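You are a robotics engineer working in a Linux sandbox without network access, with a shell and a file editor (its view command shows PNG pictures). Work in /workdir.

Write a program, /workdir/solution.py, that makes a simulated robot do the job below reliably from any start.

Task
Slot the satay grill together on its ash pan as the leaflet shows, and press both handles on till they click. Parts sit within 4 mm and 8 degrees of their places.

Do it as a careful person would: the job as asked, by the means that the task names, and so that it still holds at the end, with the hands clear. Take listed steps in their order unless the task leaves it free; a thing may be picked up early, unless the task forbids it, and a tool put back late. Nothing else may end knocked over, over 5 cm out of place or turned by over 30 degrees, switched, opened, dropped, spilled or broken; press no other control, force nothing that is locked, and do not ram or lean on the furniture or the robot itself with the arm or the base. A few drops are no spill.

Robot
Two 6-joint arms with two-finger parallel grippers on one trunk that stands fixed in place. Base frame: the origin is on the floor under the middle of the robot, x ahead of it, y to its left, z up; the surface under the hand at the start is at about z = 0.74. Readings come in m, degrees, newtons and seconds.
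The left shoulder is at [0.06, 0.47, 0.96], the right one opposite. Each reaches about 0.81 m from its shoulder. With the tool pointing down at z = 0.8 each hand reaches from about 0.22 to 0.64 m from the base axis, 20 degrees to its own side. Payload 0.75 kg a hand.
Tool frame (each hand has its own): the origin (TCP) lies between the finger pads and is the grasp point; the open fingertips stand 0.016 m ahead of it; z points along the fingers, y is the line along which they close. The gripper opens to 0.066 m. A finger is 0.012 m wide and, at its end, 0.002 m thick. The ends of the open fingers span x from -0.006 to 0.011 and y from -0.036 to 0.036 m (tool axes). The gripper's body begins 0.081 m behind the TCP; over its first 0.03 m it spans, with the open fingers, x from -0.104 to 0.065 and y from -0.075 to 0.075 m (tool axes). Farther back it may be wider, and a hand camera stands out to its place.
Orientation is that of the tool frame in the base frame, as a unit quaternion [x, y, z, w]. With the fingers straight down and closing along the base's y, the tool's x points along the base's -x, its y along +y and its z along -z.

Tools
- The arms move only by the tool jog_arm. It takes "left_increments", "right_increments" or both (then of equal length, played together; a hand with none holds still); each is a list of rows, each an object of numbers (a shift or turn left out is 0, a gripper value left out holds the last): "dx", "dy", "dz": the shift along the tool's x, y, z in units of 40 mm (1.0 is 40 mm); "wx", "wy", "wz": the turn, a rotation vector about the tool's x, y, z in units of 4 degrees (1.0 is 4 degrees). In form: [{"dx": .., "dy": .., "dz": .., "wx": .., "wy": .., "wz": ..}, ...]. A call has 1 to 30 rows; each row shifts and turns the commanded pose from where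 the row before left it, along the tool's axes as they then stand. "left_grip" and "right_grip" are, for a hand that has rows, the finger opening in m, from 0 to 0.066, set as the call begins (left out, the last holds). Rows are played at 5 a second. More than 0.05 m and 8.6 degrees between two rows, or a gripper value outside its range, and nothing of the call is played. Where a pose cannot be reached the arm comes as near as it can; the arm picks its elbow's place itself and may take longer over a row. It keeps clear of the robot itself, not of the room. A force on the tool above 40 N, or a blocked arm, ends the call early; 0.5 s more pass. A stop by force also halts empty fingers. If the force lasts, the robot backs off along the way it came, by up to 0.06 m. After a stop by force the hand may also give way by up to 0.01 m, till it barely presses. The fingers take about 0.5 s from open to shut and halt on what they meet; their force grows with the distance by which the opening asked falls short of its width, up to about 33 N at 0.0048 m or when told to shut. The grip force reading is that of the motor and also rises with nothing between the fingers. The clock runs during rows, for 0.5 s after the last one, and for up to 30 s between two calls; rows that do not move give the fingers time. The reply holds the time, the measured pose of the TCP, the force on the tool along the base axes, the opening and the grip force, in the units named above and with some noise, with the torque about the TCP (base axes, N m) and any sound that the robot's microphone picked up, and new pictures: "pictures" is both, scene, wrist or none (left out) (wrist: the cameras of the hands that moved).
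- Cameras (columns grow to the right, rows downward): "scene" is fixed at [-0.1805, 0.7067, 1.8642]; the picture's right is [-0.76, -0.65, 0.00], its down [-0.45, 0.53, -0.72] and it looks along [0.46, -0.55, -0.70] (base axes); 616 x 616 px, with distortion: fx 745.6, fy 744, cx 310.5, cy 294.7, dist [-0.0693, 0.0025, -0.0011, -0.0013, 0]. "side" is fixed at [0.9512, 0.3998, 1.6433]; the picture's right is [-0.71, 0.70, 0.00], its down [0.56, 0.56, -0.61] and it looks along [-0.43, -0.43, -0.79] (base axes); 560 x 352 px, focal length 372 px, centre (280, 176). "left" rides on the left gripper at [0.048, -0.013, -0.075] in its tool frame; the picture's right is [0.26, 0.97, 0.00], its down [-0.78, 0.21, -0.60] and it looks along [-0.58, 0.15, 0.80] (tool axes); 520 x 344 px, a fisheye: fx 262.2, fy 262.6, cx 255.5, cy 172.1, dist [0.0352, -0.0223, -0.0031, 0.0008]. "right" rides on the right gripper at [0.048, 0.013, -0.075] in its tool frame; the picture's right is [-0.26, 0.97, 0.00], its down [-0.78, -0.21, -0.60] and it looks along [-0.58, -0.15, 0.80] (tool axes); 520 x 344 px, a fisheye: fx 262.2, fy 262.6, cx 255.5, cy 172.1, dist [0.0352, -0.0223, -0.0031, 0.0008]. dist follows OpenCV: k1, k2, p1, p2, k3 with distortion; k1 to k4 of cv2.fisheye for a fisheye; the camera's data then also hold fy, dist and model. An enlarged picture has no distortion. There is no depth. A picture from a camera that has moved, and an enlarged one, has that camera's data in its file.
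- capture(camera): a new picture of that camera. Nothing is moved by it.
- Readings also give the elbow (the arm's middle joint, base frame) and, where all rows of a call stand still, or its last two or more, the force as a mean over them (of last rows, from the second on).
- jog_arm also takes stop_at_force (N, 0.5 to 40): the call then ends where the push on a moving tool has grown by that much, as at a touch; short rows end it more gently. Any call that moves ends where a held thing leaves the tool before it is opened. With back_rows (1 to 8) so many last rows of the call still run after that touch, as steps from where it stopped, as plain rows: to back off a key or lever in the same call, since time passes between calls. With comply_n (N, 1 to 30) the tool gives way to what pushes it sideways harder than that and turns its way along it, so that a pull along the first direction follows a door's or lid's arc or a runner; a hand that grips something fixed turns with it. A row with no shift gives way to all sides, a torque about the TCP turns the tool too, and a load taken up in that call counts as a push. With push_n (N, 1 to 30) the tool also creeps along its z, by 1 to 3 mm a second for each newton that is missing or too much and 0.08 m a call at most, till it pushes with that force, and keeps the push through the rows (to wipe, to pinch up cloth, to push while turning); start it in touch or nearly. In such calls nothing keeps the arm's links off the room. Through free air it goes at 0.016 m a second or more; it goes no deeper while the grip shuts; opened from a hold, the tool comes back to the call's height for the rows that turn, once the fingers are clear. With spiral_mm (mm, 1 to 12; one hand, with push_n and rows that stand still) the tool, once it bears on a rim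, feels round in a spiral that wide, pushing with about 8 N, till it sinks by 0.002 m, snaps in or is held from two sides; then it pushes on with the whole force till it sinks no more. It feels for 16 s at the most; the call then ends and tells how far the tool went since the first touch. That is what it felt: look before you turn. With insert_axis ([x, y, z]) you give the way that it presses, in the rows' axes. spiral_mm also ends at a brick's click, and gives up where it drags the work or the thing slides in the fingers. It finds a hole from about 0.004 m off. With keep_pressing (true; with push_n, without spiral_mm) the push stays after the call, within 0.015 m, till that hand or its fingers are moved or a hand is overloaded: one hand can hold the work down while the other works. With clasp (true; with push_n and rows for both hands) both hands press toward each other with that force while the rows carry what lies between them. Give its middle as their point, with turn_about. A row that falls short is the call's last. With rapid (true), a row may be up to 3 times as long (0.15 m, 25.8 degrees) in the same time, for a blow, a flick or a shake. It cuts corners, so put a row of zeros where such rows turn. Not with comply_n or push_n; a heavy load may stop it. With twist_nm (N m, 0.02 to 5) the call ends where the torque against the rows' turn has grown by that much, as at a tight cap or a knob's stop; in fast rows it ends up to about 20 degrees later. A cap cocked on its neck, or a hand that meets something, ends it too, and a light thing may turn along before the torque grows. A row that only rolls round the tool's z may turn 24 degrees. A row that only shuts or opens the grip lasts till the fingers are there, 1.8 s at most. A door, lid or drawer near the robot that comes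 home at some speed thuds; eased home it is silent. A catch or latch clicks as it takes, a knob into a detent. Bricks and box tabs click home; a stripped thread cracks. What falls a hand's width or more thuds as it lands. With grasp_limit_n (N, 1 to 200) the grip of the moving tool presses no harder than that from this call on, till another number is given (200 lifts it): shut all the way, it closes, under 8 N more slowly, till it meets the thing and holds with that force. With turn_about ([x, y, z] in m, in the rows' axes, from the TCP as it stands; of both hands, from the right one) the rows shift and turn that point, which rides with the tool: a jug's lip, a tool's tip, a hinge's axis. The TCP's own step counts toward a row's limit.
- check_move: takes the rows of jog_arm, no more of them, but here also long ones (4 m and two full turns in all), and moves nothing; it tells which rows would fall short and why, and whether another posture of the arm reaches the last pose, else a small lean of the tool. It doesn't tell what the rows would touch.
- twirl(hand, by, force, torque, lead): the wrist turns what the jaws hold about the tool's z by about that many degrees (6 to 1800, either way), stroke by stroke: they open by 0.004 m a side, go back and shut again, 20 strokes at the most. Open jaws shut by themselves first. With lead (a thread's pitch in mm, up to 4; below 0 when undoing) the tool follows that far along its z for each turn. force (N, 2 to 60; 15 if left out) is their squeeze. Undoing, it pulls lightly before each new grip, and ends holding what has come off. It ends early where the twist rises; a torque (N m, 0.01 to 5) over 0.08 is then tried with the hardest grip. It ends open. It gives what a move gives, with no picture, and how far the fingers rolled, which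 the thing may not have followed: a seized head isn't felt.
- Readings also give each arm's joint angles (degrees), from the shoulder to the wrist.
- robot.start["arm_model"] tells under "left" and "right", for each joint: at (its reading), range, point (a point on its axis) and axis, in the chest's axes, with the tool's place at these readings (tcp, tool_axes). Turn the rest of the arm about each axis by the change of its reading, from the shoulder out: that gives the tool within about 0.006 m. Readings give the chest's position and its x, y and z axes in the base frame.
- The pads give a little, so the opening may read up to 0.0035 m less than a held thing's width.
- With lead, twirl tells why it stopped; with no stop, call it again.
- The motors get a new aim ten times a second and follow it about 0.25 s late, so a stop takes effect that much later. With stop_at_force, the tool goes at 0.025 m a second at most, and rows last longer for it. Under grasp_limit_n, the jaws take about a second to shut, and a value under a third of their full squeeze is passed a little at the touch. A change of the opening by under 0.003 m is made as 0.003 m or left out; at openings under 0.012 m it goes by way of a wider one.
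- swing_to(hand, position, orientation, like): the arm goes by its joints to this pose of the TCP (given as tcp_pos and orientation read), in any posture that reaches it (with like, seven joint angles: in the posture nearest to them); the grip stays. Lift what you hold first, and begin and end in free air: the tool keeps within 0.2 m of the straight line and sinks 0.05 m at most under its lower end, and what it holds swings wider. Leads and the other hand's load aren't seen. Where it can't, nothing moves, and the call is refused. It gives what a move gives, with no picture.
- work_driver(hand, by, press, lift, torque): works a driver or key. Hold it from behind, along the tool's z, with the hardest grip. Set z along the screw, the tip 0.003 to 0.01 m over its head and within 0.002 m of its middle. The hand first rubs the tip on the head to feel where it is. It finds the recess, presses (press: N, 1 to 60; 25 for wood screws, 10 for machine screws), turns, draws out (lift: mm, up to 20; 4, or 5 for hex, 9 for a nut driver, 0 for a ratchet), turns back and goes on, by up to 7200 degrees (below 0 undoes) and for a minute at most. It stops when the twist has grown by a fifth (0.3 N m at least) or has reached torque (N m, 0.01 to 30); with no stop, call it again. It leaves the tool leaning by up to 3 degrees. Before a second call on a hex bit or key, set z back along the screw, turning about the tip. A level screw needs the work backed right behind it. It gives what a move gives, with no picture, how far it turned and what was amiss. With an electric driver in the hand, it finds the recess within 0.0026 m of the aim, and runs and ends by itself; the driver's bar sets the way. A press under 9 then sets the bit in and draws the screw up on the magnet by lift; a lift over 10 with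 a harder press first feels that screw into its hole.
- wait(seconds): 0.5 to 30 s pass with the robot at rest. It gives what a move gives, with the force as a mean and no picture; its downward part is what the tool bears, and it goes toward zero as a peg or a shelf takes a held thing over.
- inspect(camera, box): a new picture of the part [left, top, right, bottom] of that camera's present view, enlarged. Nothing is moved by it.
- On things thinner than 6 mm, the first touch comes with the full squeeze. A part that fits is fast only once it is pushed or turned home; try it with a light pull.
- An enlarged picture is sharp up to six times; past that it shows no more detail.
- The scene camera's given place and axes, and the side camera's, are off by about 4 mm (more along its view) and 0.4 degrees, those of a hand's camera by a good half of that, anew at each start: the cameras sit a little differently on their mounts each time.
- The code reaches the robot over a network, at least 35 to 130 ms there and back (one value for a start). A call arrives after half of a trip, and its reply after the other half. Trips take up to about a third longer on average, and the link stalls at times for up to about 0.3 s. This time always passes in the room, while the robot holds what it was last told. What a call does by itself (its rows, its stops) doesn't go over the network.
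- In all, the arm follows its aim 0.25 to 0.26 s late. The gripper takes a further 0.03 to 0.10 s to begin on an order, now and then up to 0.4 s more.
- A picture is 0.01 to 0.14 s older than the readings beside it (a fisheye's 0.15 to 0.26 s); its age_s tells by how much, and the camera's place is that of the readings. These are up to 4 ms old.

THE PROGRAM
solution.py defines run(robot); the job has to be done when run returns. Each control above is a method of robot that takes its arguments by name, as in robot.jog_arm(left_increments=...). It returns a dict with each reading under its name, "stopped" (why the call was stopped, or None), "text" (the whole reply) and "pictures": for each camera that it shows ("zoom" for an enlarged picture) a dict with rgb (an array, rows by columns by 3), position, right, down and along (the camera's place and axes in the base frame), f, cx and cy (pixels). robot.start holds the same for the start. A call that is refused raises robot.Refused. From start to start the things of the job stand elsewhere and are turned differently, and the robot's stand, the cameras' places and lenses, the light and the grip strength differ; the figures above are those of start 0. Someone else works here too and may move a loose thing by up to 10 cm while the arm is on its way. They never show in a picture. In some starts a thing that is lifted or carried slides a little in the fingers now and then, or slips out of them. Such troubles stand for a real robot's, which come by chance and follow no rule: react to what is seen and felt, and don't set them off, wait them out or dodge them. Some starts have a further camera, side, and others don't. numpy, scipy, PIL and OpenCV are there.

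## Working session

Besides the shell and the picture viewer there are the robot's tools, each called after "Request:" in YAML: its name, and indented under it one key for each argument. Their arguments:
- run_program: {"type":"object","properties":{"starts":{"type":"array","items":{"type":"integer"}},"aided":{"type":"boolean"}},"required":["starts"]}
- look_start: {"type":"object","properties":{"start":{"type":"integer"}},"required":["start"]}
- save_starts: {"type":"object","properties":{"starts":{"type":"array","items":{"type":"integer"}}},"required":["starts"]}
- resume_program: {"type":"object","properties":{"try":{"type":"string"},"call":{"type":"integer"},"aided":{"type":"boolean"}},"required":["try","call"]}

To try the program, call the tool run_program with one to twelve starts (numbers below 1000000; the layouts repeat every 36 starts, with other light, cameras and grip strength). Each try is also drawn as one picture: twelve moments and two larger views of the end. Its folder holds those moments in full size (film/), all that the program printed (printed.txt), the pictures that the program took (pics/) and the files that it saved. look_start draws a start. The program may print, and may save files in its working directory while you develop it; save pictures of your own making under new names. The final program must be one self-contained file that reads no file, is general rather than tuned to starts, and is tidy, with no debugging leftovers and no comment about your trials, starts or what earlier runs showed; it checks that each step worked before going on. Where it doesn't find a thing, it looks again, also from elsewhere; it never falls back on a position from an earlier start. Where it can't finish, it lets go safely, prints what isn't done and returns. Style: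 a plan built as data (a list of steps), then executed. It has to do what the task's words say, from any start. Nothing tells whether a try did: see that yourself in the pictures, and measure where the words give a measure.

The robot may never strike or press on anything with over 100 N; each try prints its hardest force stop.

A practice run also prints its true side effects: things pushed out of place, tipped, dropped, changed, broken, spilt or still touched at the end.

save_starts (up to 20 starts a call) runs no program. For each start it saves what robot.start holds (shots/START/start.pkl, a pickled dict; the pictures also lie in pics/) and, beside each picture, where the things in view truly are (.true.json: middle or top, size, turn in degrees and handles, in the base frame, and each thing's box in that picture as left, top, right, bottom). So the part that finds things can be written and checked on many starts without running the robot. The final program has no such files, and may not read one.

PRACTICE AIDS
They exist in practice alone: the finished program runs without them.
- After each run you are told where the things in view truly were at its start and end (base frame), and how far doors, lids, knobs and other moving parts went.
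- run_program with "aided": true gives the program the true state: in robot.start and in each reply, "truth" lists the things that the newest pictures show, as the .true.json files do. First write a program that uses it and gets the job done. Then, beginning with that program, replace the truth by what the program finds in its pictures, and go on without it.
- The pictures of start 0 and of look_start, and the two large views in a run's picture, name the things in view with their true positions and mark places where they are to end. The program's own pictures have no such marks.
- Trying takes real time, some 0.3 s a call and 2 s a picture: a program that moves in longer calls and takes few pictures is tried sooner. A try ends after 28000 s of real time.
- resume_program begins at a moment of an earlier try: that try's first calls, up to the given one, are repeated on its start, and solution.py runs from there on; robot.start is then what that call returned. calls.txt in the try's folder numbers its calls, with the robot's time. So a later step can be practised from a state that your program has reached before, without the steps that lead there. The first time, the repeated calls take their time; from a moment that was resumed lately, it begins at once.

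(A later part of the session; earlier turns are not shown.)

```bash
cd /workdir && cat src/60_grips.py
```

```text
# ------------------------------------------------------------------------------ grips

Grips = namedtuple("Grips", "poses widths costs")
# The gripper as balls in the tool's x-z plane: x, z and radius.
BALLS = np.array([(3, 9, 9), (0, -15, 17), (0, -48, 30), (0, -95, 42), (48, -90, 30), (-72, -114, 42),
                  (0, -160, 40), (0, -205, 48)]) * MM
# By how much the fingers may open beyond a part's width, the room they need then, and what that costs.
PLAYS = [(28, 0.7, 0), (21, 0.7, 0.1), (14, 0.7, 0.4), (9, 0.7, 1.2), (5, 0.5, 4), (4, -2, 12)]
HOOK_PLAY = 10
# The fingers read less than this across a handle's slot, and more if the slot faces one of them.
HANDLE_GAUGE = 0.0221
# Ways that cost more than the first are taken only if need be, and those over the second never.
DEAR, DEAREST = 45, 80


def face_grips(shape, points):
    """Grips on a plate's faces at these points, from every side on which its edge is near."""
    for (x, z), lean in itertools.product(points, range(-180, 180, 10)):
        T = tool_pose((x * MM, 0, z * MM), 0, lean)
        tip, behind = shape.outside(apply(T, np.outer((13, -42), Z * MM))).min(1)
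        if tip < 0.1 * MM and behind > 2.5 * MM:
            yield T, 3, 0


def tip_grips(points, leans, heading, width, cost=0.0):
    """Grips that bring the lower corner of the fingertips to the height of these points."""
    for (x, z), lean in itertools.product(points, leans):
        height = z + FINGER_HALF_WIDTH * abs(np.sin(lean * DEG))
        yield tool_pose((x * MM, 0, height * MM), heading, lean) @ pose(-FINGERTIP * Z), width, cost


def rolled_grips(shape, roll):
    """Grips from above on a block that lies rolled over."""
    _, width, height = np.abs(roll[:3, :3] @ (shape.high - shape.low))
    lying = pose(height / 2 * Z) @ roll @ pose(-shape.middle)
    for T, *rest in tip_grips(mirrored((0, 4), (21, 4)), range(-48, 49, 12), 0, width / MM):
        yield inverse(lying) @ T, *rest


def hooks(shape, along):
    """Poses of the shut fingers that end a little way off the side of a lying part, this far along it."""
    side, top = shape.high[1] / MM, min(shape.high[2] / MM, 25)
    for heading, lean in itertools.product((55, 90, 125), range(-40, 57, 8)):
        height = top - 5.5 + FINGER_HALF_WIDTH * abs(np.sin(lean * DEG))
        place = np.array([along, side + HOOK_PLAY + max(lean, 0) / 7, height])
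        yield tool_pose(place * MM, heading, lean) @ pose(-FINGERTIP * Z), 0, abs(heading - 90) / 35


def collect(weight, *lists):
    """Each grip with the hand either way round. It costs the more, the harder the part's weight turns it."""
    rows = [(T @ flip @ pose(-FINGERTIP * X), width * MM, cost)
            for T, width, cost in itertools.chain(*lists) for flip in HALF_TURNS]
    poses, widths, costs = map(np.array, zip(*rows))
    offsets = (poses @ pose(12 * MM * Z + FINGERTIP * X))[:, 0, 3]
    return Grips(poses, widths, costs + (offsets / 0.06) ** 2 + (offsets * weight / 0.085) ** 4)


def mirrored(*points):
    return sorted({(s * x, z) for x, z in points for s in SIGNS})


GRIPS = {kind: collect(WEIGHTS[kind], *lists) for kind, lists in {
    "end plate": [face_grips(SHAPES["end plate"], mirrored((0, 93), (9, 93), (31, 64), (52, 28), (0, 11)))],
    "dividing plate": [face_grips(SHAPES["dividing plate"], mirrored((0, 52), (15, 52), (31, 52), (52, 28), (0, 11)))],
    "side plate": [face_grips(SHAPES["side plate"],
                              mirrored((0, 55), (18, 57), (27, 56), (36, 55), (45, 56), (54, 57)))],
    "grate": [tip_grips(mirrored(point), range(-45, 46, 3), 0, 4, cost)
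              for point, cost in (((0, 29), 0), ((0, 34), 1.5), ((8, 34), 4))]
    + [tip_grips([(0, z)], range(-45, 46, 3), 90, 28, cost) for z, cost in ((29, 1), (34, 2))],
    "bar": [tip_grips(mirrored((0, 1.4), (14, 1.4), (28, 1.4), (48, 1.4)), range(-56, 57, 8), 0, 8)],
    "handle": [tip_grips([(0, 6)], range(-48, 49, 6), 0, 22),
               tip_grips(mirrored((13, 6)), range(-48, 49, 12), 0, 22, 3)]
    + [rolled_grips(SHAPES["handle"], roll) for roll in ROLLS[1:]],
}.items()}
PRESSES = collect(0, tip_grips([(0, SHAPES["handle"].high[2] / MM)], range(-48, 49, 6), 0, 0))
HOOKS = {kind: {along: collect(0, hooks(SHAPES[kind], along)) for along in places}
         for kind, places in (("grate", [0]), ("bar", [0, -42, 42]), ("handle", [0, -18, 18]))}
# The outer end plate's rack, by which the board can be held once it is empty.
RACK = np.array([*RACKS[2][1:3], 0]) * MM
RACK_GRIPS = collect(0, [(shifted(T, RACK), *rest) for T, *rest in tip_grips([(15, 2.5)], (10, 16), 0, 20)])


def way_out(tools):
    """The direction nearest to straight up in which open fingers come off a part."""
    across = tools[..., :3, 1]
    return unit(Z - across * across[..., 2:] - 0.05 * tools[..., :3, 2] * np.abs(across[..., 2:]))


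def crowding(first, second):
    """For each pair out of two stacks of grips on one part, how much the two hands are in each other's way."""
    a, b = (np.einsum("nij,bj->nbi", poses[:, :3], np.c_[np.insert(BALLS[:, :2], 1, 0, 1), np.ones(len(BALLS))])
            for poses in (first, second))
    room = np.min([cdist(a[:, i], b[:, j]) - BALLS[i, 2] - BALLS[j, 2]
                   for i, j in itertools.product(range(len(BALLS)), repeat=2)], 0)
    return np.where(room > 6 * MM, (12 * MM / np.maximum(room, MM)) ** 2, np.inf)


Hold = namedtuple("Hold", "arm part where grip width opening")


class Holds:
    """What it costs one arm to hold a part at each of some poses (rows) by each of some grips (columns).

    At first only the arm's reach is counted. Whether the hand has room is checked on demand.
    """

    def __init__(self, cell, arm, part, grips, places, surcharges, rises):
        self.cell, self.arm, self.part, self.grips, self.places = cell, arm, part, grips, np.array(places)
        rises = np.broadcast_to(rises, len(places))
        costs = np.vstack([self.reach(self.places[k:k + 40], rises[k:k + 40]) for k in range(0, len(places), 40)])
        self.costs, self.openings = costs + np.reshape(surcharges, (-1, 1)) + grips.costs / 2, {}

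    def reach(self, places, rises):
        """The costs of all grips at some poses, from each of which the hand has to rise by so much."""
        arm, tools = self.arm, (places[:, None] @ self.grips.poses).reshape(-1, 4, 4)
        raised = tools.copy()
        raised[:, :3, 3] += way_out(tools) * np.repeat(rises, len(self.grips.poses))[:, None]
        lowest = (tools[:, 2, [0, 2]] @ BALLS[:, :2].T - BALLS[:, 2])[:, 3:].min(1) + tools[:, 2, 3] - BOARD_TOP
        costs = np.maximum(arm.strain(tools), arm.strain(raised)) + arm.aversion(tools) + 1.5 * (1 + tools[:, 2, 2])
        costs += np.where(lowest > 0, np.maximum(1 - lowest / 0.06, 0) * 2, np.inf)
        return costs.reshape(len(places), -1)

    def confirm(self, row, column):
        """Tells whether this cost already takes the room into account; from now on it does."""
        if (row, column) in self.openings:
            return True
        cell, arm, place, width = self.cell, self.arm, self.places[row], self.grips.widths[column]
        q = arm.joints_for(place @ self.grips.poses[column])
        bulk = [body for body in arm.gripper + arm.links if body not in arm.tips]
        gone = [self.part] + cell.other(arm).gripper + cell.other(arm).links
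        self.openings[row, column], surcharge = None, np.inf
        room = min(cell.room(arm, q, min(width + 14 * MM, WIDE_OPEN), gone + arm.tips, 15 * MM), clearance(
            [Frame(self.grips.poses[column], shape=PALM)], [Frame(pose(), shape=self.part.shape)]))
        if room > 1.5 * MM:
            for play, least, price in PLAYS:
                opening = min(width + play * MM, WIDE_OPEN)
                if cell.room(arm, q, opening + play * MM / 4, gone + bulk, 2 * MM) > least * MM:
                    self.openings[row, column], surcharge = opening, price + (8 * MM / room) ** 2
                    break
        self.costs[row, column] += surcharge
        return False

    def best(self, column):
        return self, self.costs[:, column].argmin(), column

    def hold(self, row, column):
        return Hold(self.arm, self.part, self.places[row], self.grips.poses[column], self.grips.widths[column],
                    self.openings[row, column])


class InHand:
    """The hold that an arm already has on a part, as a table with one entry that costs nothing."""

    def __init__(self, arm):
        self.arm, self.costs = arm, np.zeros((1, 1))
        self.grips = Grips(inverse(arm.held.local)[None], np.array([arm.held_width]), np.zeros(1))

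    def confirm(self, row, column):
        return True

    def best(self, column):
        return self, 0, column


# Poses of a part's middle, from the board's, at which one hand may pass it to the other.
MEETINGS = np.array([pose((x, y, z), turn(Z, yaw) @ turn(X, tilt) @ turn(Y, roll))
                     for x, y, z in ((-0.12, 0, 0.15), (-0.12, 0.08, 0.15), (-0.11, 0.04, 0.23))
                     for yaw in range(0, 360, 20) for tilt in (0, -30, 30) for roll in range(-180, 180, 20)])


class Meetings:
    """What it costs to pass a part from each grip of one arm (rows) to each grip of the other (columns).

    At first only the room for the two hands is counted. A place to meet is sought on demand.
    """

    def __init__(self, cell, part, source, seat):
        self.cell, self.part, self.tables, self.arm = cell, part, (source, seat), seat.arm
        self.places = cell.board.pose @ MEETINGS @ pose(-part.shape.middle)
        self.costs, self.found, self.strains = crowding(source.grips.poses, seat.grips.poses), {}, {}

    def strain(self, table, column):
        if (table, column) not in self.strains:
            arm, tools = table.arm, self.places @ table.grips.poses[column]
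            upturned = np.maximum(0.5 + tools[:, 2, 2], 0)
            self.strains[table, column] = arm.strain(tools) + arm.aversion(tools) + upturned ** 2
        return self.strains[table, column]

    def confirm(self, row, column):
        if (row, column) in self.found:
            return True
        source, seat = self.tables
        giver, taker = source.arm, seat.arm
        strains = self.strain(source, row) + self.strain(seat, column) + 0.05 * (1 - self.places[:, 2, 2])
        things = [thing for thing in self.cell.things() if thing is not self.part]
        self.found[row, column], surcharge = None, np.inf
        for k in np.argsort(strains)[:8]:
            place = self.places[k]
            giver.posture(giver.joints_for(place @ source.grips.poses[row]), 0.025)
            q = taker.joints_for(place @ seat.grips.poses[column])
            free = (clearance(giver.gripper + giver.links + [Frame(place, shape=self.part.shape)], things) > 0.02
                    and self.cell.room(taker, q, 0.025, [self.part], 7 * MM) > 6 * MM)
            giver.posture(giver.joints, giver.opening)
            if free:
                self.found[row, column], surcharge = place, strains[k]
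                break
        self.costs[row, column] += surcharge
        return False

    def hold(self, row, column):
        grips = self.tables[1].grips
        return Hold(self.arm, self.part, self.found[row, column], grips.poses[column], grips.widths[column],
                    min(grips.widths[column] + 0.022, WIDE_OPEN))


# Ways to get a part from its source to its seat. Each gives its least cost and the holds along it.

def directly(source, seat):
    costs = source.costs.min(0) + seat.costs.min(0)
    return costs.min(), [source.best(costs.argmin()), seat.best(costs.argmin())]


def hand_to_hand(source, meetings, seat):
    costs = source.costs.min(0)[:, None] + meetings.costs + seat.costs.min(0)
    first, second = np.unravel_index(costs.argmin(), costs.shape)
    return costs.min() + 2.5, [source.best(first), (meetings, first, second), seat.best(second)]


def by_the_board(source, down, up, seat):
    there, onward = source.costs.min(0) + down.costs, up.costs + seat.costs.min(0)
    costs = there.min(1) + onward.min(1)
    spot = costs.argmin()
    first, second = there[spot].argmin(), onward[spot].argmin()
    return costs.min() + 2.5, [source.best(first), (down, spot, first), (up, spot, second), seat.best(second)]


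def by_raking(hook, pick):
    return hook.costs.min() + 2 * pick.costs.min(), [table.best(table.costs.min(0).argmin()) for table in (hook, pick)]


def cheapest(ways, most=DEAREST):
    """The holds along the cheapest of these ways, each given as a function and its arguments, or None."""
    queue = [(0, k) for k in range(len(ways))]
    while queue and queue[0][0] < most:
        _, k = heapq.heappop(queue)
        cost, entries = ways[k][0](*ways[k][1:])
        entries_by_effort = sorted(entries[::-1], key=lambda entry: isinstance(entry[0], Meetings))
        if cost < most and (not queue or cost <= queue[0][0]) and all(t.confirm(*at) for t, *at in entries_by_effort):
            if entries[0][0] is not entries[1][0]: log('way', ways[k][0].__name__, round(cost, 1), describe(entries))
            return [table.hold(*at) for table, *at in entries if not isinstance(table, InHand)]
        heapq.heappush(queue, (cost, k))
    return None
```

```bash
cd /workdir && sed -n 1,330p src/80_job.py
```

```text
# ----------------------------------------------------------------------------- the job

def misplacement(part, T):
    """How far a part is from a pose, and by what angle, whichever way round it may be."""
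    middle = pose(part.shape.middle)
    return min((gap(part.pose @ middle @ same, T @ middle) for same in SAME[part.kind]), key=lambda miss: miss[1])


def slip_doubt(part, millimetres=1.5, degrees=2.5):
    """Doubt about a part that may have slid and turned between the pads."""
    return carried(spread((millimetres, 0.4, millimetres), (0.8, degrees, 0.8)), part.local)


class Fitter:
    """Carries out the steps of the plan."""

    def __init__(self, robot):
        self.cell, self.fitted = Cell(robot), {}
        self.stock = Stock(self.cell, self.fitted)
        self.work, self.origin, self.tried, self.clicked, self.draws = None, None, None, set(), 0

    def prepare(self):
        cell = self.cell
        cell.withdraw()
        cell.find_board()
        for arm in cell.arms:
            cell.calibrate(arm)
            cell.withdraw()
        self.stock.complete()

    # Where a part belongs.

    def place(self, step):
        return self.cell.pan.pose @ pose(np.multiply(step.place, MM), turn(Z, step.yaw))

    def misfit(self, name):
        return misplacement(self.fitted[name], self.place(STEPS[name]))

    def seat(self, step):
        """The step's place, moved along with its supports as they truly stand."""
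        place = self.place(step)
        if not step.supports:
            return place
        points, shifts = [], []
        for name in step.supports:
            support, due = self.fitted[name], self.place(STEPS[name])
            stands = min((support.pose @ half for half in HALF_TURNS), key=lambda T: gap(T, due)[1])
            if len(step.supports) == 1:
                return stands @ inverse(due) @ place
            mouth = apply(inverse(due) @ place, ENTRIES[step.kind].height * MM * Z)
            point = np.clip(mouth, support.shape.low, support.shape.high)
            points.append((apply(due, point) - place[:3, 3]) * (1, 1, 0))
            shifts.append(apply(stands, point) - apply(due, point))
        yaw = np.cross(points, shifts)[:, 2].sum() / np.square(points).sum()
        return shifted(place, np.mean(shifts, 0) * (1, 1, 0)) @ turned(Z, yaw / DEG)

    def engaged(self, step, part):
        """Tells whether a part is already between the guides of the step's seat."""
        x, y, z = (apply(inverse(self.place(step)) @ part.pose, part.shape.middle) - part.shape.middle) / MM
        near = np.hypot(x, y) < 8 and -3 < z < ENTRIES[step.kind].height - 3.5
        return part in self.clicked or near and misplacement(part, self.place(step))[1] < 9

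    def on_the_grill(self, part):
        x, y, _ = apply(inverse(self.cell.pan.pose) @ part.pose, part.shape.middle)
        return abs(x) < PAN.high[0] and abs(y) < PAN.high[1]

    # Looking.

    def observe(self, arms, part, doubt, centre, others=()):
        """Measure these hands, a part, and the fitted parts that matter to it. Tells whether the part was seen."""
        cell, before = self.cell, part.local
        views = cell.look(arms, centre, max(0.075, 0.6 * np.linalg.norm(part.shape.high - part.shape.low)) + 0.02)
        doubts = {self.fitted[name]: spread((1.2, 0.5, 0.4), (1.0, 0.3, 0.5)) for name in others}
        cell.measure(views, arms, {**doubts, part: doubt, cell.pan: level_doubt(cell.pan.pose, 0.2, 0.05, 0.01, 0.01)})
        if part.match < 0.6:
            first = part.local, part.seen, part.match
            part.local, part.doubt = before, 16 * doubt
            fit(views, cell.bodies(), [part], [part], guesses=80, rounds=5)
            if part.match < first[2] + 0.1:
                part.local, part.seen, part.match = first
        if part.kind == "bar":
            lengthwise = doubt + spread((4, 0, 0), 0)
            starts = [(3 * (x == 0), part.local @ pose(x * MM * X), lengthwise) for x in range(-96, 97, 8)]
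            refit(views, cell.bodies(), part, starts)
        log('  see', part.kind, round(part.seen), round(part.match, 2), mmdeg(untwist(inverse(before) @ part.local)), [(round(v.seen), round(v.match, 2)) for v in views], 'trim', *[(arm.hand.pose - arm.modelled(arm.joints, arm.errors))[:3, 3] / MM for arm in arms])
        snap(part.kind, views, cell.bodies())
        return part.match > 0.45

    def lose(self, part, likely=None):
        """Seek a part that is not where it was thought to be. One that was let fall comes with its likely poses."""
        log('LOST', part.kind)
        last_place = part.pose[:3, 3]
        if likely is None or part.kind in SMALL or not self.stock.retrieve(part, likely):
            self.cell.parts.remove(part)
            self.work = None
            self.stock.complete(last_place)

    # Handling.

    def pinch(self, hold):
        """Shut the fingers; open them again unless they have met the expected width. Tells whether they have."""
        arm = hold.arm
        arm.rest(4, grip=0)
        log('grasp', arm.name, hold.part.kind, arm.opening / MM, mmdeg(untwist(inverse(arm.hand.pose) @ hold.where @ hold.grip)))
        holding = max(hold.width - 4 * MM, hold.width / 2) < arm.opening < hold.width + 4 * MM
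        if not holding:
            arm.rest(3, grip=hold.opening)
        return holding

    def take_over(self, hold):
        """Note that a part is now between the pads, which have lined it up."""
        arm, part = hold.arm, hold.part
        miss = untwist(inverse(arm.hand.pose) @ hold.where @ hold.grip)
        part.parent, part.local = arm.hand, twist(miss * (1, 0, 1, 0, 1, 0)) @ inverse(hold.grip)
        arm.held, arm.held_width, self.work = part, hold.width, part

    def release(self, arm, opening, gently=False):
        """Let go; gently, the part first comes to rest between the loosened fingers."""
        if arm.held.parent is arm.hand:
            arm.held.attach(self.cell.board)
        arm.held = None
        if gently:
            arm.rest(4, grip=arm.held_width + 3.5 * MM)
        arm.rest(3, grip=opening)

    def back_away(self, arm, direction):
        """Move straight on till the hand and its load are clear or the arm is at its end. Tells whether it could.

        A nearly straight elbow keeps its angle meanwhile; the hand leans a little instead.
        """
        start, way = arm.hand.pose, 0

        def station(length):
            T, stretch = shifted(start, length * direction), arm.stretch(start)
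            return arm.leant_to(T, stretch if stretch > EASY_REACH else min(arm.stretch(T), EASY_REACH), 70 * length)

        for length in np.arange(0.004, 0.16, 0.004):
            if arm.strain(station(length)) > max(12, 1.2 * arm.strain(start)):
                break
            way, q = length, arm.joints_for(station(length))
            if all(self.cell.room(arm, q, opening, enough=0.02) >= 0.02 for opening in (0, None)):
                break
        arm.follow([arm.joints_for(station(share * way)) for share in eased(way / 0.01)], free=False)
        return gap(arm.hand.pose, station(way))[0] < 0.01

    def close_in(self, hold, direction, watchers, doubt):
        """Bring the open fingers round a part, looking on the way.

        Gives the hold as it has then to be, or None if the part has to be sought anew.
        Where a fingertip lands on something too soon, it tries again a little to either side.
        """
        cell, arm, part = self.cell, hold.arm, hold.part
        offset, planned = inverse(stance(part)) @ hold.where, hold.where @ hold.grip
        opening = min(hold.opening + 2 * abs((inverse(planned) @ part.pose @ hold.grip)[1, 3]), WIDE_OPEN)
        cell.travel(arm, arm.joints_for(shifted(planned, 0.045 * direction)), grip=opening)
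        if not self.observe([arm] + watchers, part, doubt, apply(part.pose, part.shape.middle)):
            return None
        tool = stance(part) @ offset @ hold.grip
        if max(np.divide(gap(tool, planned), (0.008, 6))) > 1 + 2 * len(watchers):
            if part.kind in HOOKS and not watchers:
                return None
            raise Trouble(f"the {part.kind} has moved")
        cell.glide(arm, shifted(tool, 0.033 * direction), 0.012, 3 * MM, tries=4)
        for aside in (0, 2.5, -2.5, 4.5, -4.5):
            aim = tool @ pose(aside * MM * Y)
            arm.follow(arm.line(shifted(aim, 11 * MM * direction), 0.01), free=False)
            cell.glide(arm, aim, 0.005, 2 * MM, tries=2, free=False)
            if (arm.hand.pose - tool)[:3, 3] @ direction < 3.5 * MM:
                break
        return hold._replace(where=stance(part) @ offset)

    def pick(self, step, hold):
        arm, part, out = hold.arm, hold.part, way_out(hold.where @ hold.grip)
        final = self.close_in(hold, out, [], level_doubt(part.pose, 2, 2, 0.4, 0.6))
        if final is None:
            return self.lose(part)
        engaged = self.engaged(step, part)
        if not engaged:
            self.origin = part.pose
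        if not self.pinch(final):
            self.back_away(arm, out)
            if part.kind in HOOKS and not engaged:
                self.lose(part)
            raise Trouble(f"the {arm.name} hand does not get hold of the {part.kind}")
        self.take_over(final)
        rolled = part.kind == "handle" and (arm.opening > HANDLE_GAUGE) != (hold.width > HANDLE_GAUGE)
        if not engaged and not self.back_away(arm, Z):
            arm.follow(arm.line(final.where @ hold.grip, 0.005), free=False)
            self.release(arm, hold.opening)
            part.pose = self.origin
            raise Trouble(f"the {part.kind} does not come loose")
        if rolled and not engaged:
            self.start_afresh(step)
            raise Trouble("the handle's slot is not on the side where it seemed to be")

    def hand_over(self, hold):
        cell, part, taker = self.cell, hold.part, hold.arm
        giver = cell.other(taker)
        cell.travel(giver, giver.joints_for(hold.where @ inverse(part.local)))
        giver.rest()
        hold = hold._replace(where=part.pose)
        final = self.close_in(hold, -(hold.where @ hold.grip)[:3, 2], [giver], slip_doubt(part))
        if final is None:
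            raise Trouble(f"the {part.kind} is not seen in the {giver.name} hand")
        if not self.pinch(final):
            self.back_away(taker, -taker.hand.pose[:3, 2])
            raise Trouble(f"the {taker.name} hand does not get hold of the {part.kind}")
        self.take_over(final)
        self.release(giver, giver.held_width + 0.022)
        self.back_away(giver, -giver.hand.pose[:3, 2])

    def put_down(self, hold):
        cell, arm, part = self.cell, hold.arm, hold.part
        cell.travel(arm, arm.joints_for(shifted(hold.where, 0.025 * Z) @ hold.grip))
        self.observe([arm], part, slip_doubt(part), part.pose[:3, 3])
        Descent(arm, hold.where, ONTO_THE_BOARD).lower(-1.5)
        self.release(arm, hold.opening)
        part.pose = hold.where
        self.back_away(arm, way_out(arm.hand.pose))

    def put_in(self, step, hold):
        """Bring the held part over its seat, line it up by sight, let it down, and let go."""
        cell, arm, part = self.cell, hold.arm, hold.part
        watcher, offset, entry = cell.other(arm), inverse(self.seat(step)) @ hold.where, ENTRIES[step.kind]
        lift, inward = offset[2, 3] * Z, -np.sign(step.place[1]) * cell.pan.pose[:3, 1]
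        descent, arm.heard_click = Descent(arm, shifted(hold.where, -lift), entry, inward), False
        engaged = self.engaged(step, part)
        if not engaged:
            cell.travel(arm, arm.joints_for(descent.tool(entry.height + 14)))
            arm.rest()
        lower_edges = apply(part.pose, part.shape.skin[part.shape.skin[:, 2] < 0.02][::4])
        arms = [arm, watcher][:1 + cell.aim_camera(watcher, lower_edges, lambda d: 5 * (d[:, 2] - 0.6) ** 2,
                                                   [arm.joints_for(hold.where @ hold.grip)])]
        for attempt in range(6):
            seen = self.observe(arms, part, slip_doubt(part), descent.station(entry.height)[:3, 3], step.supports)
            engaged = (engaged or attempt > 0) and seen and self.engaged(step, part)
            descent.goal = shifted((self.place(step) if engaged else self.seat(step)) @ offset, -lift)
            if not engaged:
                if not seen or max(np.divide(gap(inverse(part.local), hold.grip), (0.008, 6))) > 1:
                    raise Trouble(f"the {part.kind} has slid in the fingers")
                descent.line_up()
            if step.name in SIDE_PLATES:
                # A cross plate that leans slips into its slot only under a wide sweep.
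                descent.sweep[0] = np.clip(max(self.misfit(name)[1] for name in step.supports), entry.wiggle[0], 4.5)
            looks = [h for h in entry.looks if lift[2] / MM < h < descent.height() - 5]
            arrived = descent.lower(max(looks, default=lift[2] / MM - 1.5))
            if arrived and not looks or arm.heard_click or descent.height() < entry.drop:
                break
            if not arrived:
                descent.relieve(wholly=attempt == 2)
        else:
            raise Trouble(f"the {step.name} does not go in")
        arm.rest(2)
        self.release(arm, hold.opening, gently=step.name in CROSS_PLATES)
        part.pose = min((self.place(step) @ half for half in HALF_TURNS), key=lambda T: gap(T, descent.goal)[1])
        self.back_away(arm, way_out(arm.hand.pose))
        self.verify(step, part, arms)

    def approach(self, hold, doubt):
        """Close in on a thing from above; for a hold without width, with shut fingers."""
        self.tried = hold
        final = self.close_in(hold if hold.width else hold._replace(opening=0), Z, [], doubt)
        if final is None:
            if hold.part in self.cell.parts:
                self.lose(hold.part)
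            raise Trouble(f"the {hold.part.kind} is not seen where it was")
        return final

    def reach_for(self, thing, grips, doubt):
        """Bring whichever hand has it easier to one of these grips on a thing."""
        tables = [Holds(self.cell, arm, thing, grips, [thing.pose], 0, 0.045) for arm in self.cell.arms]
        holds = cheapest([(directly, table, table) for table in tables])
        if not holds:
            raise Trouble(f"no hand reaches the {thing.kind}")
        return self.approach(holds[0], doubt)

    def rake(self, hook, end):
        """Move a part that no grip reaches to where one does, with the shut fingertips hooked on its side."""
        arm, part, tip = hook.arm, hook.part, apply(hook.grip, FINGERTIP)
        motion = inverse(hook.where) @ end.where @ inverse(part.pose) @ hook.where
        moved = apply(motion, (tip[0], part.shape.high[1] + 2 * MM, 0))
        hook = self.approach(hook, level_doubt(part.pose, 2, 2, 0.4, 0.6))
        start, direction = hook.where @ hook.grip, -hook.where[:3, 1]
        path = arm.line(shifted(start, (tip - moved)[1] * direction), 0.005, start)
        clear = itertools.takewhile(lambda q: self.cell.room(arm, q, ignore=[part]) > 0, path)
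        arm.follow([path[0], *clear], free=False)
        arm.follow(arm.line(shifted(arm.hand.pose, 0.04 * Z - 0.008 * direction), 0.01), free=False)
        part.pose = end.where
        self.lose(part)

    def draw_board(self, distance):
        """Pinch an empty rack and draw the board's left end this much nearer, bearing a part of its weight."""
        cell, board = self.cell, self.cell.board
        hold = self.reach_for(board, RACK_GRIPS, level_doubt(board.pose, 0.5, 0.05, 0.01, 0.01))
        arm, start = hold.arm, board.pose

        def swung(way):
            return start @ pose(BOARD_PIVOT) @ turned(Z, way / (RACK - BOARD_PIVOT)[1] / DEG) @ pose(-BOARD_PIVOT)

        stopped, gone, force = not self.pinch(hold), 0, 9
        while not stopped and gone < distance and force < 23:
            stopped = arm.push(swung(gone + 4 * MM) @ hold.grip, 0.55 * Z - X, [force] * 2)
            before, gone = gone, (apply(start @ hold.grip, FINGERTIP) - apply(arm.hand.pose, FINGERTIP))[0]
            log('  swing', round(force, 1), round(gone / MM, 1), arm.reply[arm.name + '_force'])
            force += np.clip(2 - 0.5 * (gone - before) / MM, -1, 2)
        arm.rest(2)
        arm.rest(3, grip=hold.opening)
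        self.back_away(arm, Z)
        cell.follow_board([swung(share * gone) for share in np.linspace(0, 1, 5)])

    def bring_board_near(self):
        """Swing the board nearer if its far half is beyond the arms."""
        first = self.cell.table.pose[0, 3]
        while self.draws < 2:
            excess = self.cell.board.pose[0, 3] - max(FARTHEST_BOARD, first - LONGEST_DRAW)
            if excess < 0.012:
                return
            self.draws += 1
            self.draw_board(excess * (1 - RACK[1] / BOARD_PIVOT[1]))

    def press(self, step, handle):
        """Press on a handle's top with the shut fingertips, harder and harder, till it clicks."""
        hold = self.reach_for(handle, PRESSES, spread(1.5, 1.5))
        arm = hold.arm
        arm.heard_click = False
        for force in range(8, 37, 4):
            stopped = arm.push(hold.where @ hold.grip, -Z, [force - 2, force, force])
            sunk = apply(inverse(hold.where) @ arm.hand.pose, FINGERTIP) - apply(hold.grip, FINGERTIP)
            log('  press', force, sunk / MM, arm.reply[arm.name + '_force'])
            if stopped or arm.heard_click or np.abs(sunk).max() > 8 * MM:
```

```bash
cd /workdir && sed -n 330,500p src/80_job.py; ls runs/032_start35 | head -40; cat dev/lib.py
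```

```text
            if stopped or arm.heard_click or np.abs(sunk).max() > 8 * MM:
                break
        arm.rest(2)
        self.back_away(arm, Z)
        arm.rest(2, grip=WIDE_OPEN)
        self.verify(step, handle, [arm])

    def verify(self, step, part, arms):
        """See whether a part that the first of these hands has just left sits in its place."""
        if arms[0].heard_click and step.kind == "handle":
            self.clicked.add(part)
        if not self.observe(arms, part, spread(1.5, 1.5), apply(part.pose, part.shape.middle), step.supports):
            heights = np.arange(0, ENTRIES[step.kind].height, 6) * MM
            return self.lose(part, [shifted(self.place(step), height * Z) for height in heights])
        distance, angle = misplacement(part, self.place(step))
        log('PLACED', step.name, '%.1f mm %.1f deg' % (distance / MM, angle), mmdeg(untwist(inverse(self.cell.pan.pose) @ part.pose))[:3])
        straight = angle < (1.5 if step.name in CROSS_PLATES and SIDE_PLATES[0] not in self.fitted else 4)
        if straight and distance < ENTRIES[step.kind].play * MM and (part in self.clicked or step.kind != "handle"):
            self.fitted[step.name], self.work = part, None

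    def resting_places(self, part):
        """Endings at which a part can be left for a while."""
        if "plate" in part.kind:
            return [(self.origin @ half, 0, 0.04) for half in HALF_TURNS]
        rolls = zip(ROLLS, (0, 15, 15, 15) if part.kind == "handle" else (0,))
        return [(part.shape.spun(T, roll), cost, 0.04)
                for T, (roll, cost) in itertools.product(free_spots(self.cell, part), rolls)]

    def pass_on(self, hold):
        """Hand the held part over, or lay it down, as this hold asks."""
        arm = hold.arm if hold.arm.held else self.cell.other(hold.arm)
        if self.cell.room(arm, arm.joints) < 0.01:
            self.back_away(arm, Z)
        (self.put_down if arm is hold.arm else self.hand_over)(hold)

    def advance(self, step):
        """Do the next thing that brings a part for this step nearer to its seat."""
        if step.supports and not self.work:
            self.bring_board_near()
        cell, place = self.cell, self.place(step)
        if not self.work and not self.stock.loose(step.kind):
            self.stock.complete()
        loose = self.stock.loose(step.kind)
        part = self.work or next((p for p in loose if misplacement(p, place)[0] < 0.018), None)
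        part = part or easiest(cell, [p for p in loose if self.on_the_grill(p)], DEAREST)
        for most in (DEAR, DEAREST):
            part = part or easiest(cell, loose, most)
            holds = not part and step.kind in HOOKS and cheapest([way for p in loose for way in rakings(cell, p)], most)
            if holds:
                return self.rake(*holds)
        if not part:
            raise Trouble(f"no {step.kind} is within reach")
        engaged = self.engaged(step, part)
        if engaged and step.kind == "handle" and part in loose and part not in self.clicked:
            return self.press(step, part)
        holds = choose_way(cell, part, [ending for ending in endings(step.kind, self.seat(step))
                                        if not engaged or gap(ending[0], part.pose)[1] < 90])
        last = holds and len(holds) == 1
        if not holds and not ("plate" in step.kind and part in loose):
            holds = choose_way(cell, part, self.resting_places(part))
        if not holds:
            raise Trouble(f"the {step.kind} cannot be brought to its place")
        self.tried = holds[0]
        if last:
            return self.put_in(step, holds[0])
        return self.pick(step, holds[0]) if part in loose else self.pass_on(holds[0])

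    def recover(self, step):
        """After a trouble: get the hands free, and take note of what has slipped out of them."""
        for arm in self.cell.arms:
            part = arm.held
            if part and arm.opening < 0.4 * arm.held_width:
                self.release(arm, 0.02)
                self.back_away(arm, Z)
                below = [T for T in (self.origin, self.seat(step)) if np.linalg.norm((T - part.pose)[:2, 3]) < 0.03]
                if part.kind in SMALL and below:
                    part.pose = below[0]
                else:
                    self.lose(part, below)
            elif self.cell.room(arm, arm.joints) < 0.01:
                self.back_away(arm, Z)

    def start_afresh(self, step):
        """Lay aside the part that keeps giving trouble, and find it anew."""
        self.put_back()
        parts = [part for part in self.stock.loose(step.kind) if not self.engaged(step, part)]
        if parts and not any(arm.held for arm in self.cell.arms):
            self.lose(self.tried.part if self.tried and self.tried.part in parts else parts[0])

    def carry_out(self, step):
        troubles, troubled = 0, False
        log('STEP', step.name, 't', self.cell.arms[0].reply['t'])
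        for arm in self.cell.arms:
            arm.failures.clear()
        for _ in range(36):
            dump(self, f'state_{len(_R[0].log) - 1}.pkl')
            try:
                if troubled:
                    self.recover(step)
                    if troubles % 3 == 0 and step.kind in HOOKS:
                        self.start_afresh(step)
                troubled, self.tried = False, None
                self.advance(step)
            except Trouble as trouble:
                log('TROUBLE', trouble)
                troubles, troubled = troubles + 1, True
                if troubles > 8:
                    raise
                print(f"Trying the {step.name} again: {trouble}.")
                if self.tried:
                    self.tried.arm.failures.append(self.tried.where @ self.tried.grip)
            if step.name in self.fitted:
                return
        raise Trouble(f"the {step.name} does not come to sit")

    def audit(self):
        """Look the whole grill over; steps whose parts have left their places count as not done."""
        cell = self.cell
        for arm in cell.arms:
            cell.aim_camera(arm, apply(cell.pan.pose, PATCH * (0.5, 0.5, 0) + (0, arm.side * 0.04, 0.1)),
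                            lambda d: 5 * (d[:, 2] - 0.8) ** 2)
        views = cell.look(cell.arms, apply(cell.pan.pose, 0.06 * Z), 0.17)
        cell.measure(views, cell.arms, {part: spread(1.2, 1) for part in self.fitted.values()})
        snap('audit', views, cell.bodies())
        for name, part in list(self.fitted.items()):
            distance, angle = self.misfit(name)
            log('AUDIT', name, round(part.seen), round(part.match, 2), '%.1f mm %.1f deg' % (distance / MM, angle))
            gone = part.kind in SMALL and part.seen > 20 and part.match < 0.35
            if distance > (2 + ENTRIES[part.kind].play / 2) * MM or angle > 6.5 or gone:
                del self.fitted[name]

    def put_back(self):
        """Bring a part that is still in a hand to where it can be left."""
        for _ in range(4):
            holding = any(arm.held for arm in self.cell.arms)
            holds = holding and choose_way(self.cell, self.work, self.resting_places(self.work))
            if holds:
                self.pass_on(holds[0])

    def let_go(self):
        """Set a part that is still in a hand down on whatever is under it."""
        for arm in self.cell.arms:
            if arm.held:
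                stations = [shifted(arm.hand.pose, -depth * Z) for depth in np.arange(0, 0.4, 0.002)]
                touch = next((T for T in stations if self.cell.room(arm, arm.joints_for(T)) < MM), stations[0])
                arm.follow(arm.line(touch, 0.008), free=False)
                self.release(arm, min(arm.held_width + 0.014, WIDE_OPEN))
                self.back_away(arm, way_out(arm.hand.pose))


def run(robot):
    fitter = Fitter(robot)

    def assemble():
        fitter.prepare()
        for _ in range(3):
            steps = [step for step in PLAN if step.name not in fitter.fitted]
            for step in steps:
                fitter.carry_out(step)
            if steps:
                fitter.audit()

    # Whatever stops one stage, the later ones still leave the hands empty and clear.
    for stage in (assemble, fitter.put_back, fitter.let_go, fitter.cell.withdraw):
        try:
            stage()
        except Exception as trouble:
            log('FAILED', __import__('traceback').format_exc())
            print("Trouble:", trouble)
    undone = [step.name for step in PLAN if step.name not in fitter.fitted]
    print("Not in place: " + ", ".join(undone) if undone else "The grill is together and both handles have clicked.")
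calls.txt
film
film.png
log.pkl
o0057_stock.jpg
o0062_end_plate.jpg
o0076_end_plate.jpg
o0091_end_plate.jpg
o0103_end_plate.jpg
o0109_end_plate.jpg
o0123_end_plate.jpg
o0136_end_plate.jpg
o0142_dividing_plate.jpg
o0157_dividing_plate.jpg
o0172_dividing_plate.jpg
o0186_dividing_plate.jpg
o0191_kitting_board.jpg
o0225_side_plate.jpg
o0239_side_plate.jpg
o0253_side_plate.jpg
o0272_side_plate.jpg
o0278_side_plate.jpg
o0292_side_plate.jpg
o0308_side_plate.jpg
o0314_grate.jpg
o0329_grate.jpg
o0341_grate.jpg
o0348_grate.jpg
o0358_grate.jpg
o0364_grate.jpg
o0375_grate.jpg
o0381_grate.jpg
o0393_grate.jpg
o0403_grate.jpg
o0416_grate.jpg
o0431_grate.jpg
o0442_grate.jpg
o0447_bar.jpg
o0462_bar.jpg
o0473_bar.jpg
import os
os.environ['OPENBLAS_NUM_THREADS']='1'
import glob,json,pickle,time,sys
for _f in sorted(glob.glob('/workdir/src/*.py')): exec(compile(open(_f).read(),_f,'exec'))
np.set_printoptions(legacy='1.25',suppress=True,precision=2,linewidth=170)
from mont import mont
def loadpic(f):
    f=f[:-4] if f.endswith('.png') else f
    j=json.load(open(f+'.json'));j['rgb']=cv2.imread(f+'.png')[:,:,::-1].copy();return j
def overlay(view,bodies,s=2,wanted=None):
    im=cv2.resize(view.rgb[:,:,::-1].astype(np.uint8),None,fx=s,fy=s,interpolation=cv2.INTER_CUBIC)
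    t=trace(view,bodies,wanted or [b for b in bodies if b.traced],4)
    if t is None: return im
    o,m=search(view,t,np.full(len(t.body),4.));ok=((np.abs(o)<1.0)&(m>0.15)).any(1)
    for p,k in zip(t.pixel,ok): cv2.circle(im,tuple((((p+.5)*s-.5)*16).astype(int)),int(8*s),(0,255,0) if k else (0,0,255),-1,cv2.LINE_AA,4)
    return im
def mmdeg(v): return np.r_[v[:3]/MM,v[3:]/DEG]
TABLE_=Shape(table=[block((-215,400),(-560,700),(-30,-10))])
def truth_scene(truth):
    b=[t for t in truth if 'board' in t['name']][0]['centre']
    board=Frame(pose((b[0],b[1],0.75)),shape=BOARD,kind='board')
    B=[board,Frame(pose(),board,TABLE_,traced=False,kind='table'),Frame(pose((0.015,0,0)),board,PAN,kind='pan')]
    for k,x,y,yaw in RACKS: B.append(Frame(pose((x*MM,y*MM,0),turn(Z,yaw)),board,SHAPES[k],kind=k))
    for t in truth:
        k=t['name'].split()[-1]
        if k in('grate','bar','handle') and t['tilt']==0:
            B.append(Frame(pose((*t['centre'][:2],t['foot_top_z'][0]),turn(Z,t['yaw']+(0 if k=='grate' else 90))),None,SHAPES[k],kind=k))
    return B
MOUNT0={'left':pose(np.array([47.67,-12.38,-74.8])*MM,Rotation.from_rotvec([-31.15,-23.98,72.44],degrees=True).as_matrix()),'right':pose(np.array([47.57,12.63,-75.0])*MM,Rotation.from_rotvec([-25.68,-33.37,100.8],degrees=True).as_matrix())}
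def loadlog(run):
    """log with file names of the pictures filled in"""
    L=pickle.load(open(f'/workdir/runs/{run}/log.pkl','rb'));F={c:iter(sorted(glob.glob(f'/workdir/runs/{run}/pics/*_{c}.png'),key=lambda f:int(os.path.basename(f).split('_')[0]))) for c in('left','right','scene','side','zoom')}
    for n,k,d in L:
        for c,p in d['pictures'].items(): p['file']=next(F[c])
    return L
exec(open('/workdir/dev/devrun.py').read())
```

```bash
cd /workdir && ls runs/032_start35 | tail -75 | tr '\n' ' '; tail -20 runs/032_start35/printed.txt | cut -c1-220; cat dev/devrun.py; cat dev/stub.py
```

```text
o0142_dividing_plate.jpg o0157_dividing_plate.jpg o0172_dividing_plate.jpg o0186_dividing_plate.jpg o0191_kitting_board.jpg o0225_side_plate.jpg o0239_side_plate.jpg o0253_side_plate.jpg o0272_side_plate.jpg o0278_side_plate.jpg o0292_side_plate.jpg o0308_side_plate.jpg o0314_grate.jpg o0329_grate.jpg o0341_grate.jpg o0348_grate.jpg o0358_grate.jpg o0364_grate.jpg o0375_grate.jpg o0381_grate.jpg o0393_grate.jpg o0403_grate.jpg o0416_grate.jpg o0431_grate.jpg o0442_grate.jpg o0447_bar.jpg o0462_bar.jpg o0473_bar.jpg o0478_bar.jpg o0491_bar.jpg o0504_bar.jpg o0509_bar.jpg o0522_bar.jpg o0538_bar.jpg o0548_bar.jpg o0554_bar.jpg o0570_bar.jpg o0583_bar.jpg o0601_stock.jpg o0617_stock.jpg pics printed.txt solution.py state_103.pkl state_114.pkl state_136.pkl state_147.pkl state_164.pkl state_186.pkl state_230.pkl state_245.pkl state_272.pkl state_283.pkl state_308.pkl state_319.pkl state_341.pkl state_375.pkl state_386.pkl state_397.pkl state_408.pkl state_442.pkl state_453.pkl state_473.pkl state_483.pkl state_504.pkl state_514.pkl state_528.pkl state_548.pkl state_560.pkl state_57.pkl state_583.pkl state_601.pkl state_617.pkl state_67.pkl state_82.pkl 



















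# dev wrapper: exec'd after lib; logging + recording
_t0=time.time();_R=[None]
def log(*a):
    r=_R[0];print(f'[{len(r.log)-1 if r else 0} {time.time()-_t0:.0f}s]',*a,flush=True)
class Rec:
    def __init__(s,robot):
        s.r=robot;s.log=[('start',{},s.strip(robot.start))];s.start=robot.start;s.Refused=robot.Refused;_R[0]=s
    def strip(s,r):
        d=dict(r);d['pictures']={k:{a:b for a,b in v.items() if a!='rgb'} for k,v in r.get('pictures',{}).items()};return d
    def __getattr__(s,n):
        if n.startswith('__'): raise AttributeError(n)
        f=getattr(s.r,n)
        def g(**k):
            t=time.time();r=f(**k);d=s.strip(r);d['wall']=time.time()-t;s.log.append((n,k,d));return r
        return g
    def save(s): pickle.dump(s.log,open('log.pkl','wb'))
def snap(name,views,bodies,wanted=None):
    if _R[0] is None: return
    ims=[overlay(v,bodies,1.25,wanted) for v in views];mont(ims,f'o{len(_R[0].log)-1:04d}_{name}.jpg'.replace(' ','_'),len(ims),650,0.75)
def wrap(main):
    def run(robot):
        import traceback
        r=Rec(robot)
        try: main(r)
        except Exception: traceback.print_exc(file=sys.stdout)
        r.save();print('\n'*3000)
    return run
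class _P(pickle.Pickler):
    def persistent_id(s,o):
        if isinstance(o,Rec): return ('robot',)
        if isinstance(o,Shape): return ('shape',_shapes().index(o))
        if isinstance(o,np.ndarray) and o.ndim==3 and o.dtype==np.float32 and o.shape[2]==3 and o.shape[0]>300: return ('img',cv2.imencode('.png',o.astype(np.uint8))[1].tobytes())
class _U(pickle.Unpickler):
    def persistent_load(s,p):
        return _R[0] if p[0]=='robot' else _shapes()[p[1]] if p[0]=='shape' else cv2.imdecode(np.frombuffer(p[1],np.uint8),1).astype('f')
def _shapes(): return [*SHAPES.values(),PAN,BOARD,TABLE,KEEP_OUT,*FINGER_TIPS.values(),*FINGER_ROOTS.values(),PALM,FOREARM,UPPER_ARM,LEAFLET,WALL,PLATFORM]
def dump(o,f):
    if _R[0] is None: return
    with open(f,'wb') as h:_P(h).dump(o)
def undump(f): return _U(open(f,'rb')).load()
def describe(entries):
    o=[]
    for t,r,c in entries:
        if isinstance(t,InHand): continue
        h=t.hold(r,c);T=h.where@h.grip;g=h.grip@pose(FINGERTIP*X)
        o.append(f"{h.arm.name[0]}#{r} c{t.costs[r,c]:.1f} lean{np.degrees(np.arccos(-T[2,2])):.0f} at({g[0,3]/MM:.0f},{g[2,3]/MM:.0f}) w{h.width/MM:.0f}/{h.opening/MM:.0f} s{h.arm.stretch(T)/MM:.0f} n{len(getattr(t,'openings',None) or t.found)}")
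    return ' | '.join(o)
def job(robot,upto=99,state=None):
    if state:
        f=undump(state);n=int(state.split('_')[-1][:-4]);robot.log+=[robot.log[0]]*n;patch(f)
    else:
        f=Fitter(robot);f.prepare()
    for s in PLAN[:upto]:
        if s.name not in f.fitted: f.carry_out(s)
    dump(f,f'state_{len(robot.log)-1}.pkl');f.cell.withdraw();return f
class Replay:
    """feeds the logged replies of a run, from call n on"""
    Refused=KeyError
    def __init__(s,run,n=0):
        s.L=pickle.load(open(f'/workdir/runs/{run}/log.pkl','rb'));s.n=n;s.run=run
        F={c:iter(sorted(glob.glob(f'/workdir/runs/{run}/pics/*_{c}.png'),key=lambda f:-int(os.path.basename(f).split('_')[0]))) for c in('left','right','scene','side','zoom')}
        for nm,k,d in s.L[::-1]:
            for c,p in d['pictures'].items():
                if 'file' not in p: p['file']=next(F[c],None)
        s.start=s.get(n)
    def get(s,n):
        d=dict(s.L[n][2]);d['pictures']={c:dict(p,rgb=cv2.imread(p['file'])[:,:,::-1].copy()) for c,p in d['pictures'].items() if p['file']};return d
    def __getattr__(s,nm):
        if nm.startswith('__'): raise AttributeError(nm)
        def g(**k):
            s.n+=1
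            if s.n>=len(s.L) or s.L[s.n][0]!=nm: raise SystemExit(f'replay ends at {s.n}')
            return s.get(s.n)
        return g
def log_reply(a):
    x=[l[:260] for l in a.reply['text'].split('\n') if l and not l.startswith(('left_','right_','left joints','right joints','chest','t:','stops so far'))]
    if x: log('REPLY',x,a.reply[a.name+'_force'])
def patch(f):
    c=f.cell;f.__dict__.setdefault('clicked',set());f.__dict__.setdefault('draws',0);c.board.kind='kitting board'
    if not hasattr(c,'table'):
        c.table=c.furniture[0];c.table.attach(None)
        for t in c.furniture[1:]+[c.leaflet]: t.attach(c.table)
    for a in c.arms: a.__dict__.setdefault('heard_click',False);a.__dict__.setdefault('failures',[]);f.__dict__.setdefault('tried',None)
    if not hasattr(c,'furniture'): c.furniture=[Frame(pose(),c.board,s,traced=False) for s in (TABLE,WALL,KEEP_OUT)];f.origin=None

    if not any(t.shape is PLATFORM for t in c.furniture): c.furniture.append(Frame(pose(),shape=PLATFORM,traced=False))
import sys;sys.path.insert(0,'/workdir/dev')
import lib
run=lib.wrap(lib.run)
```

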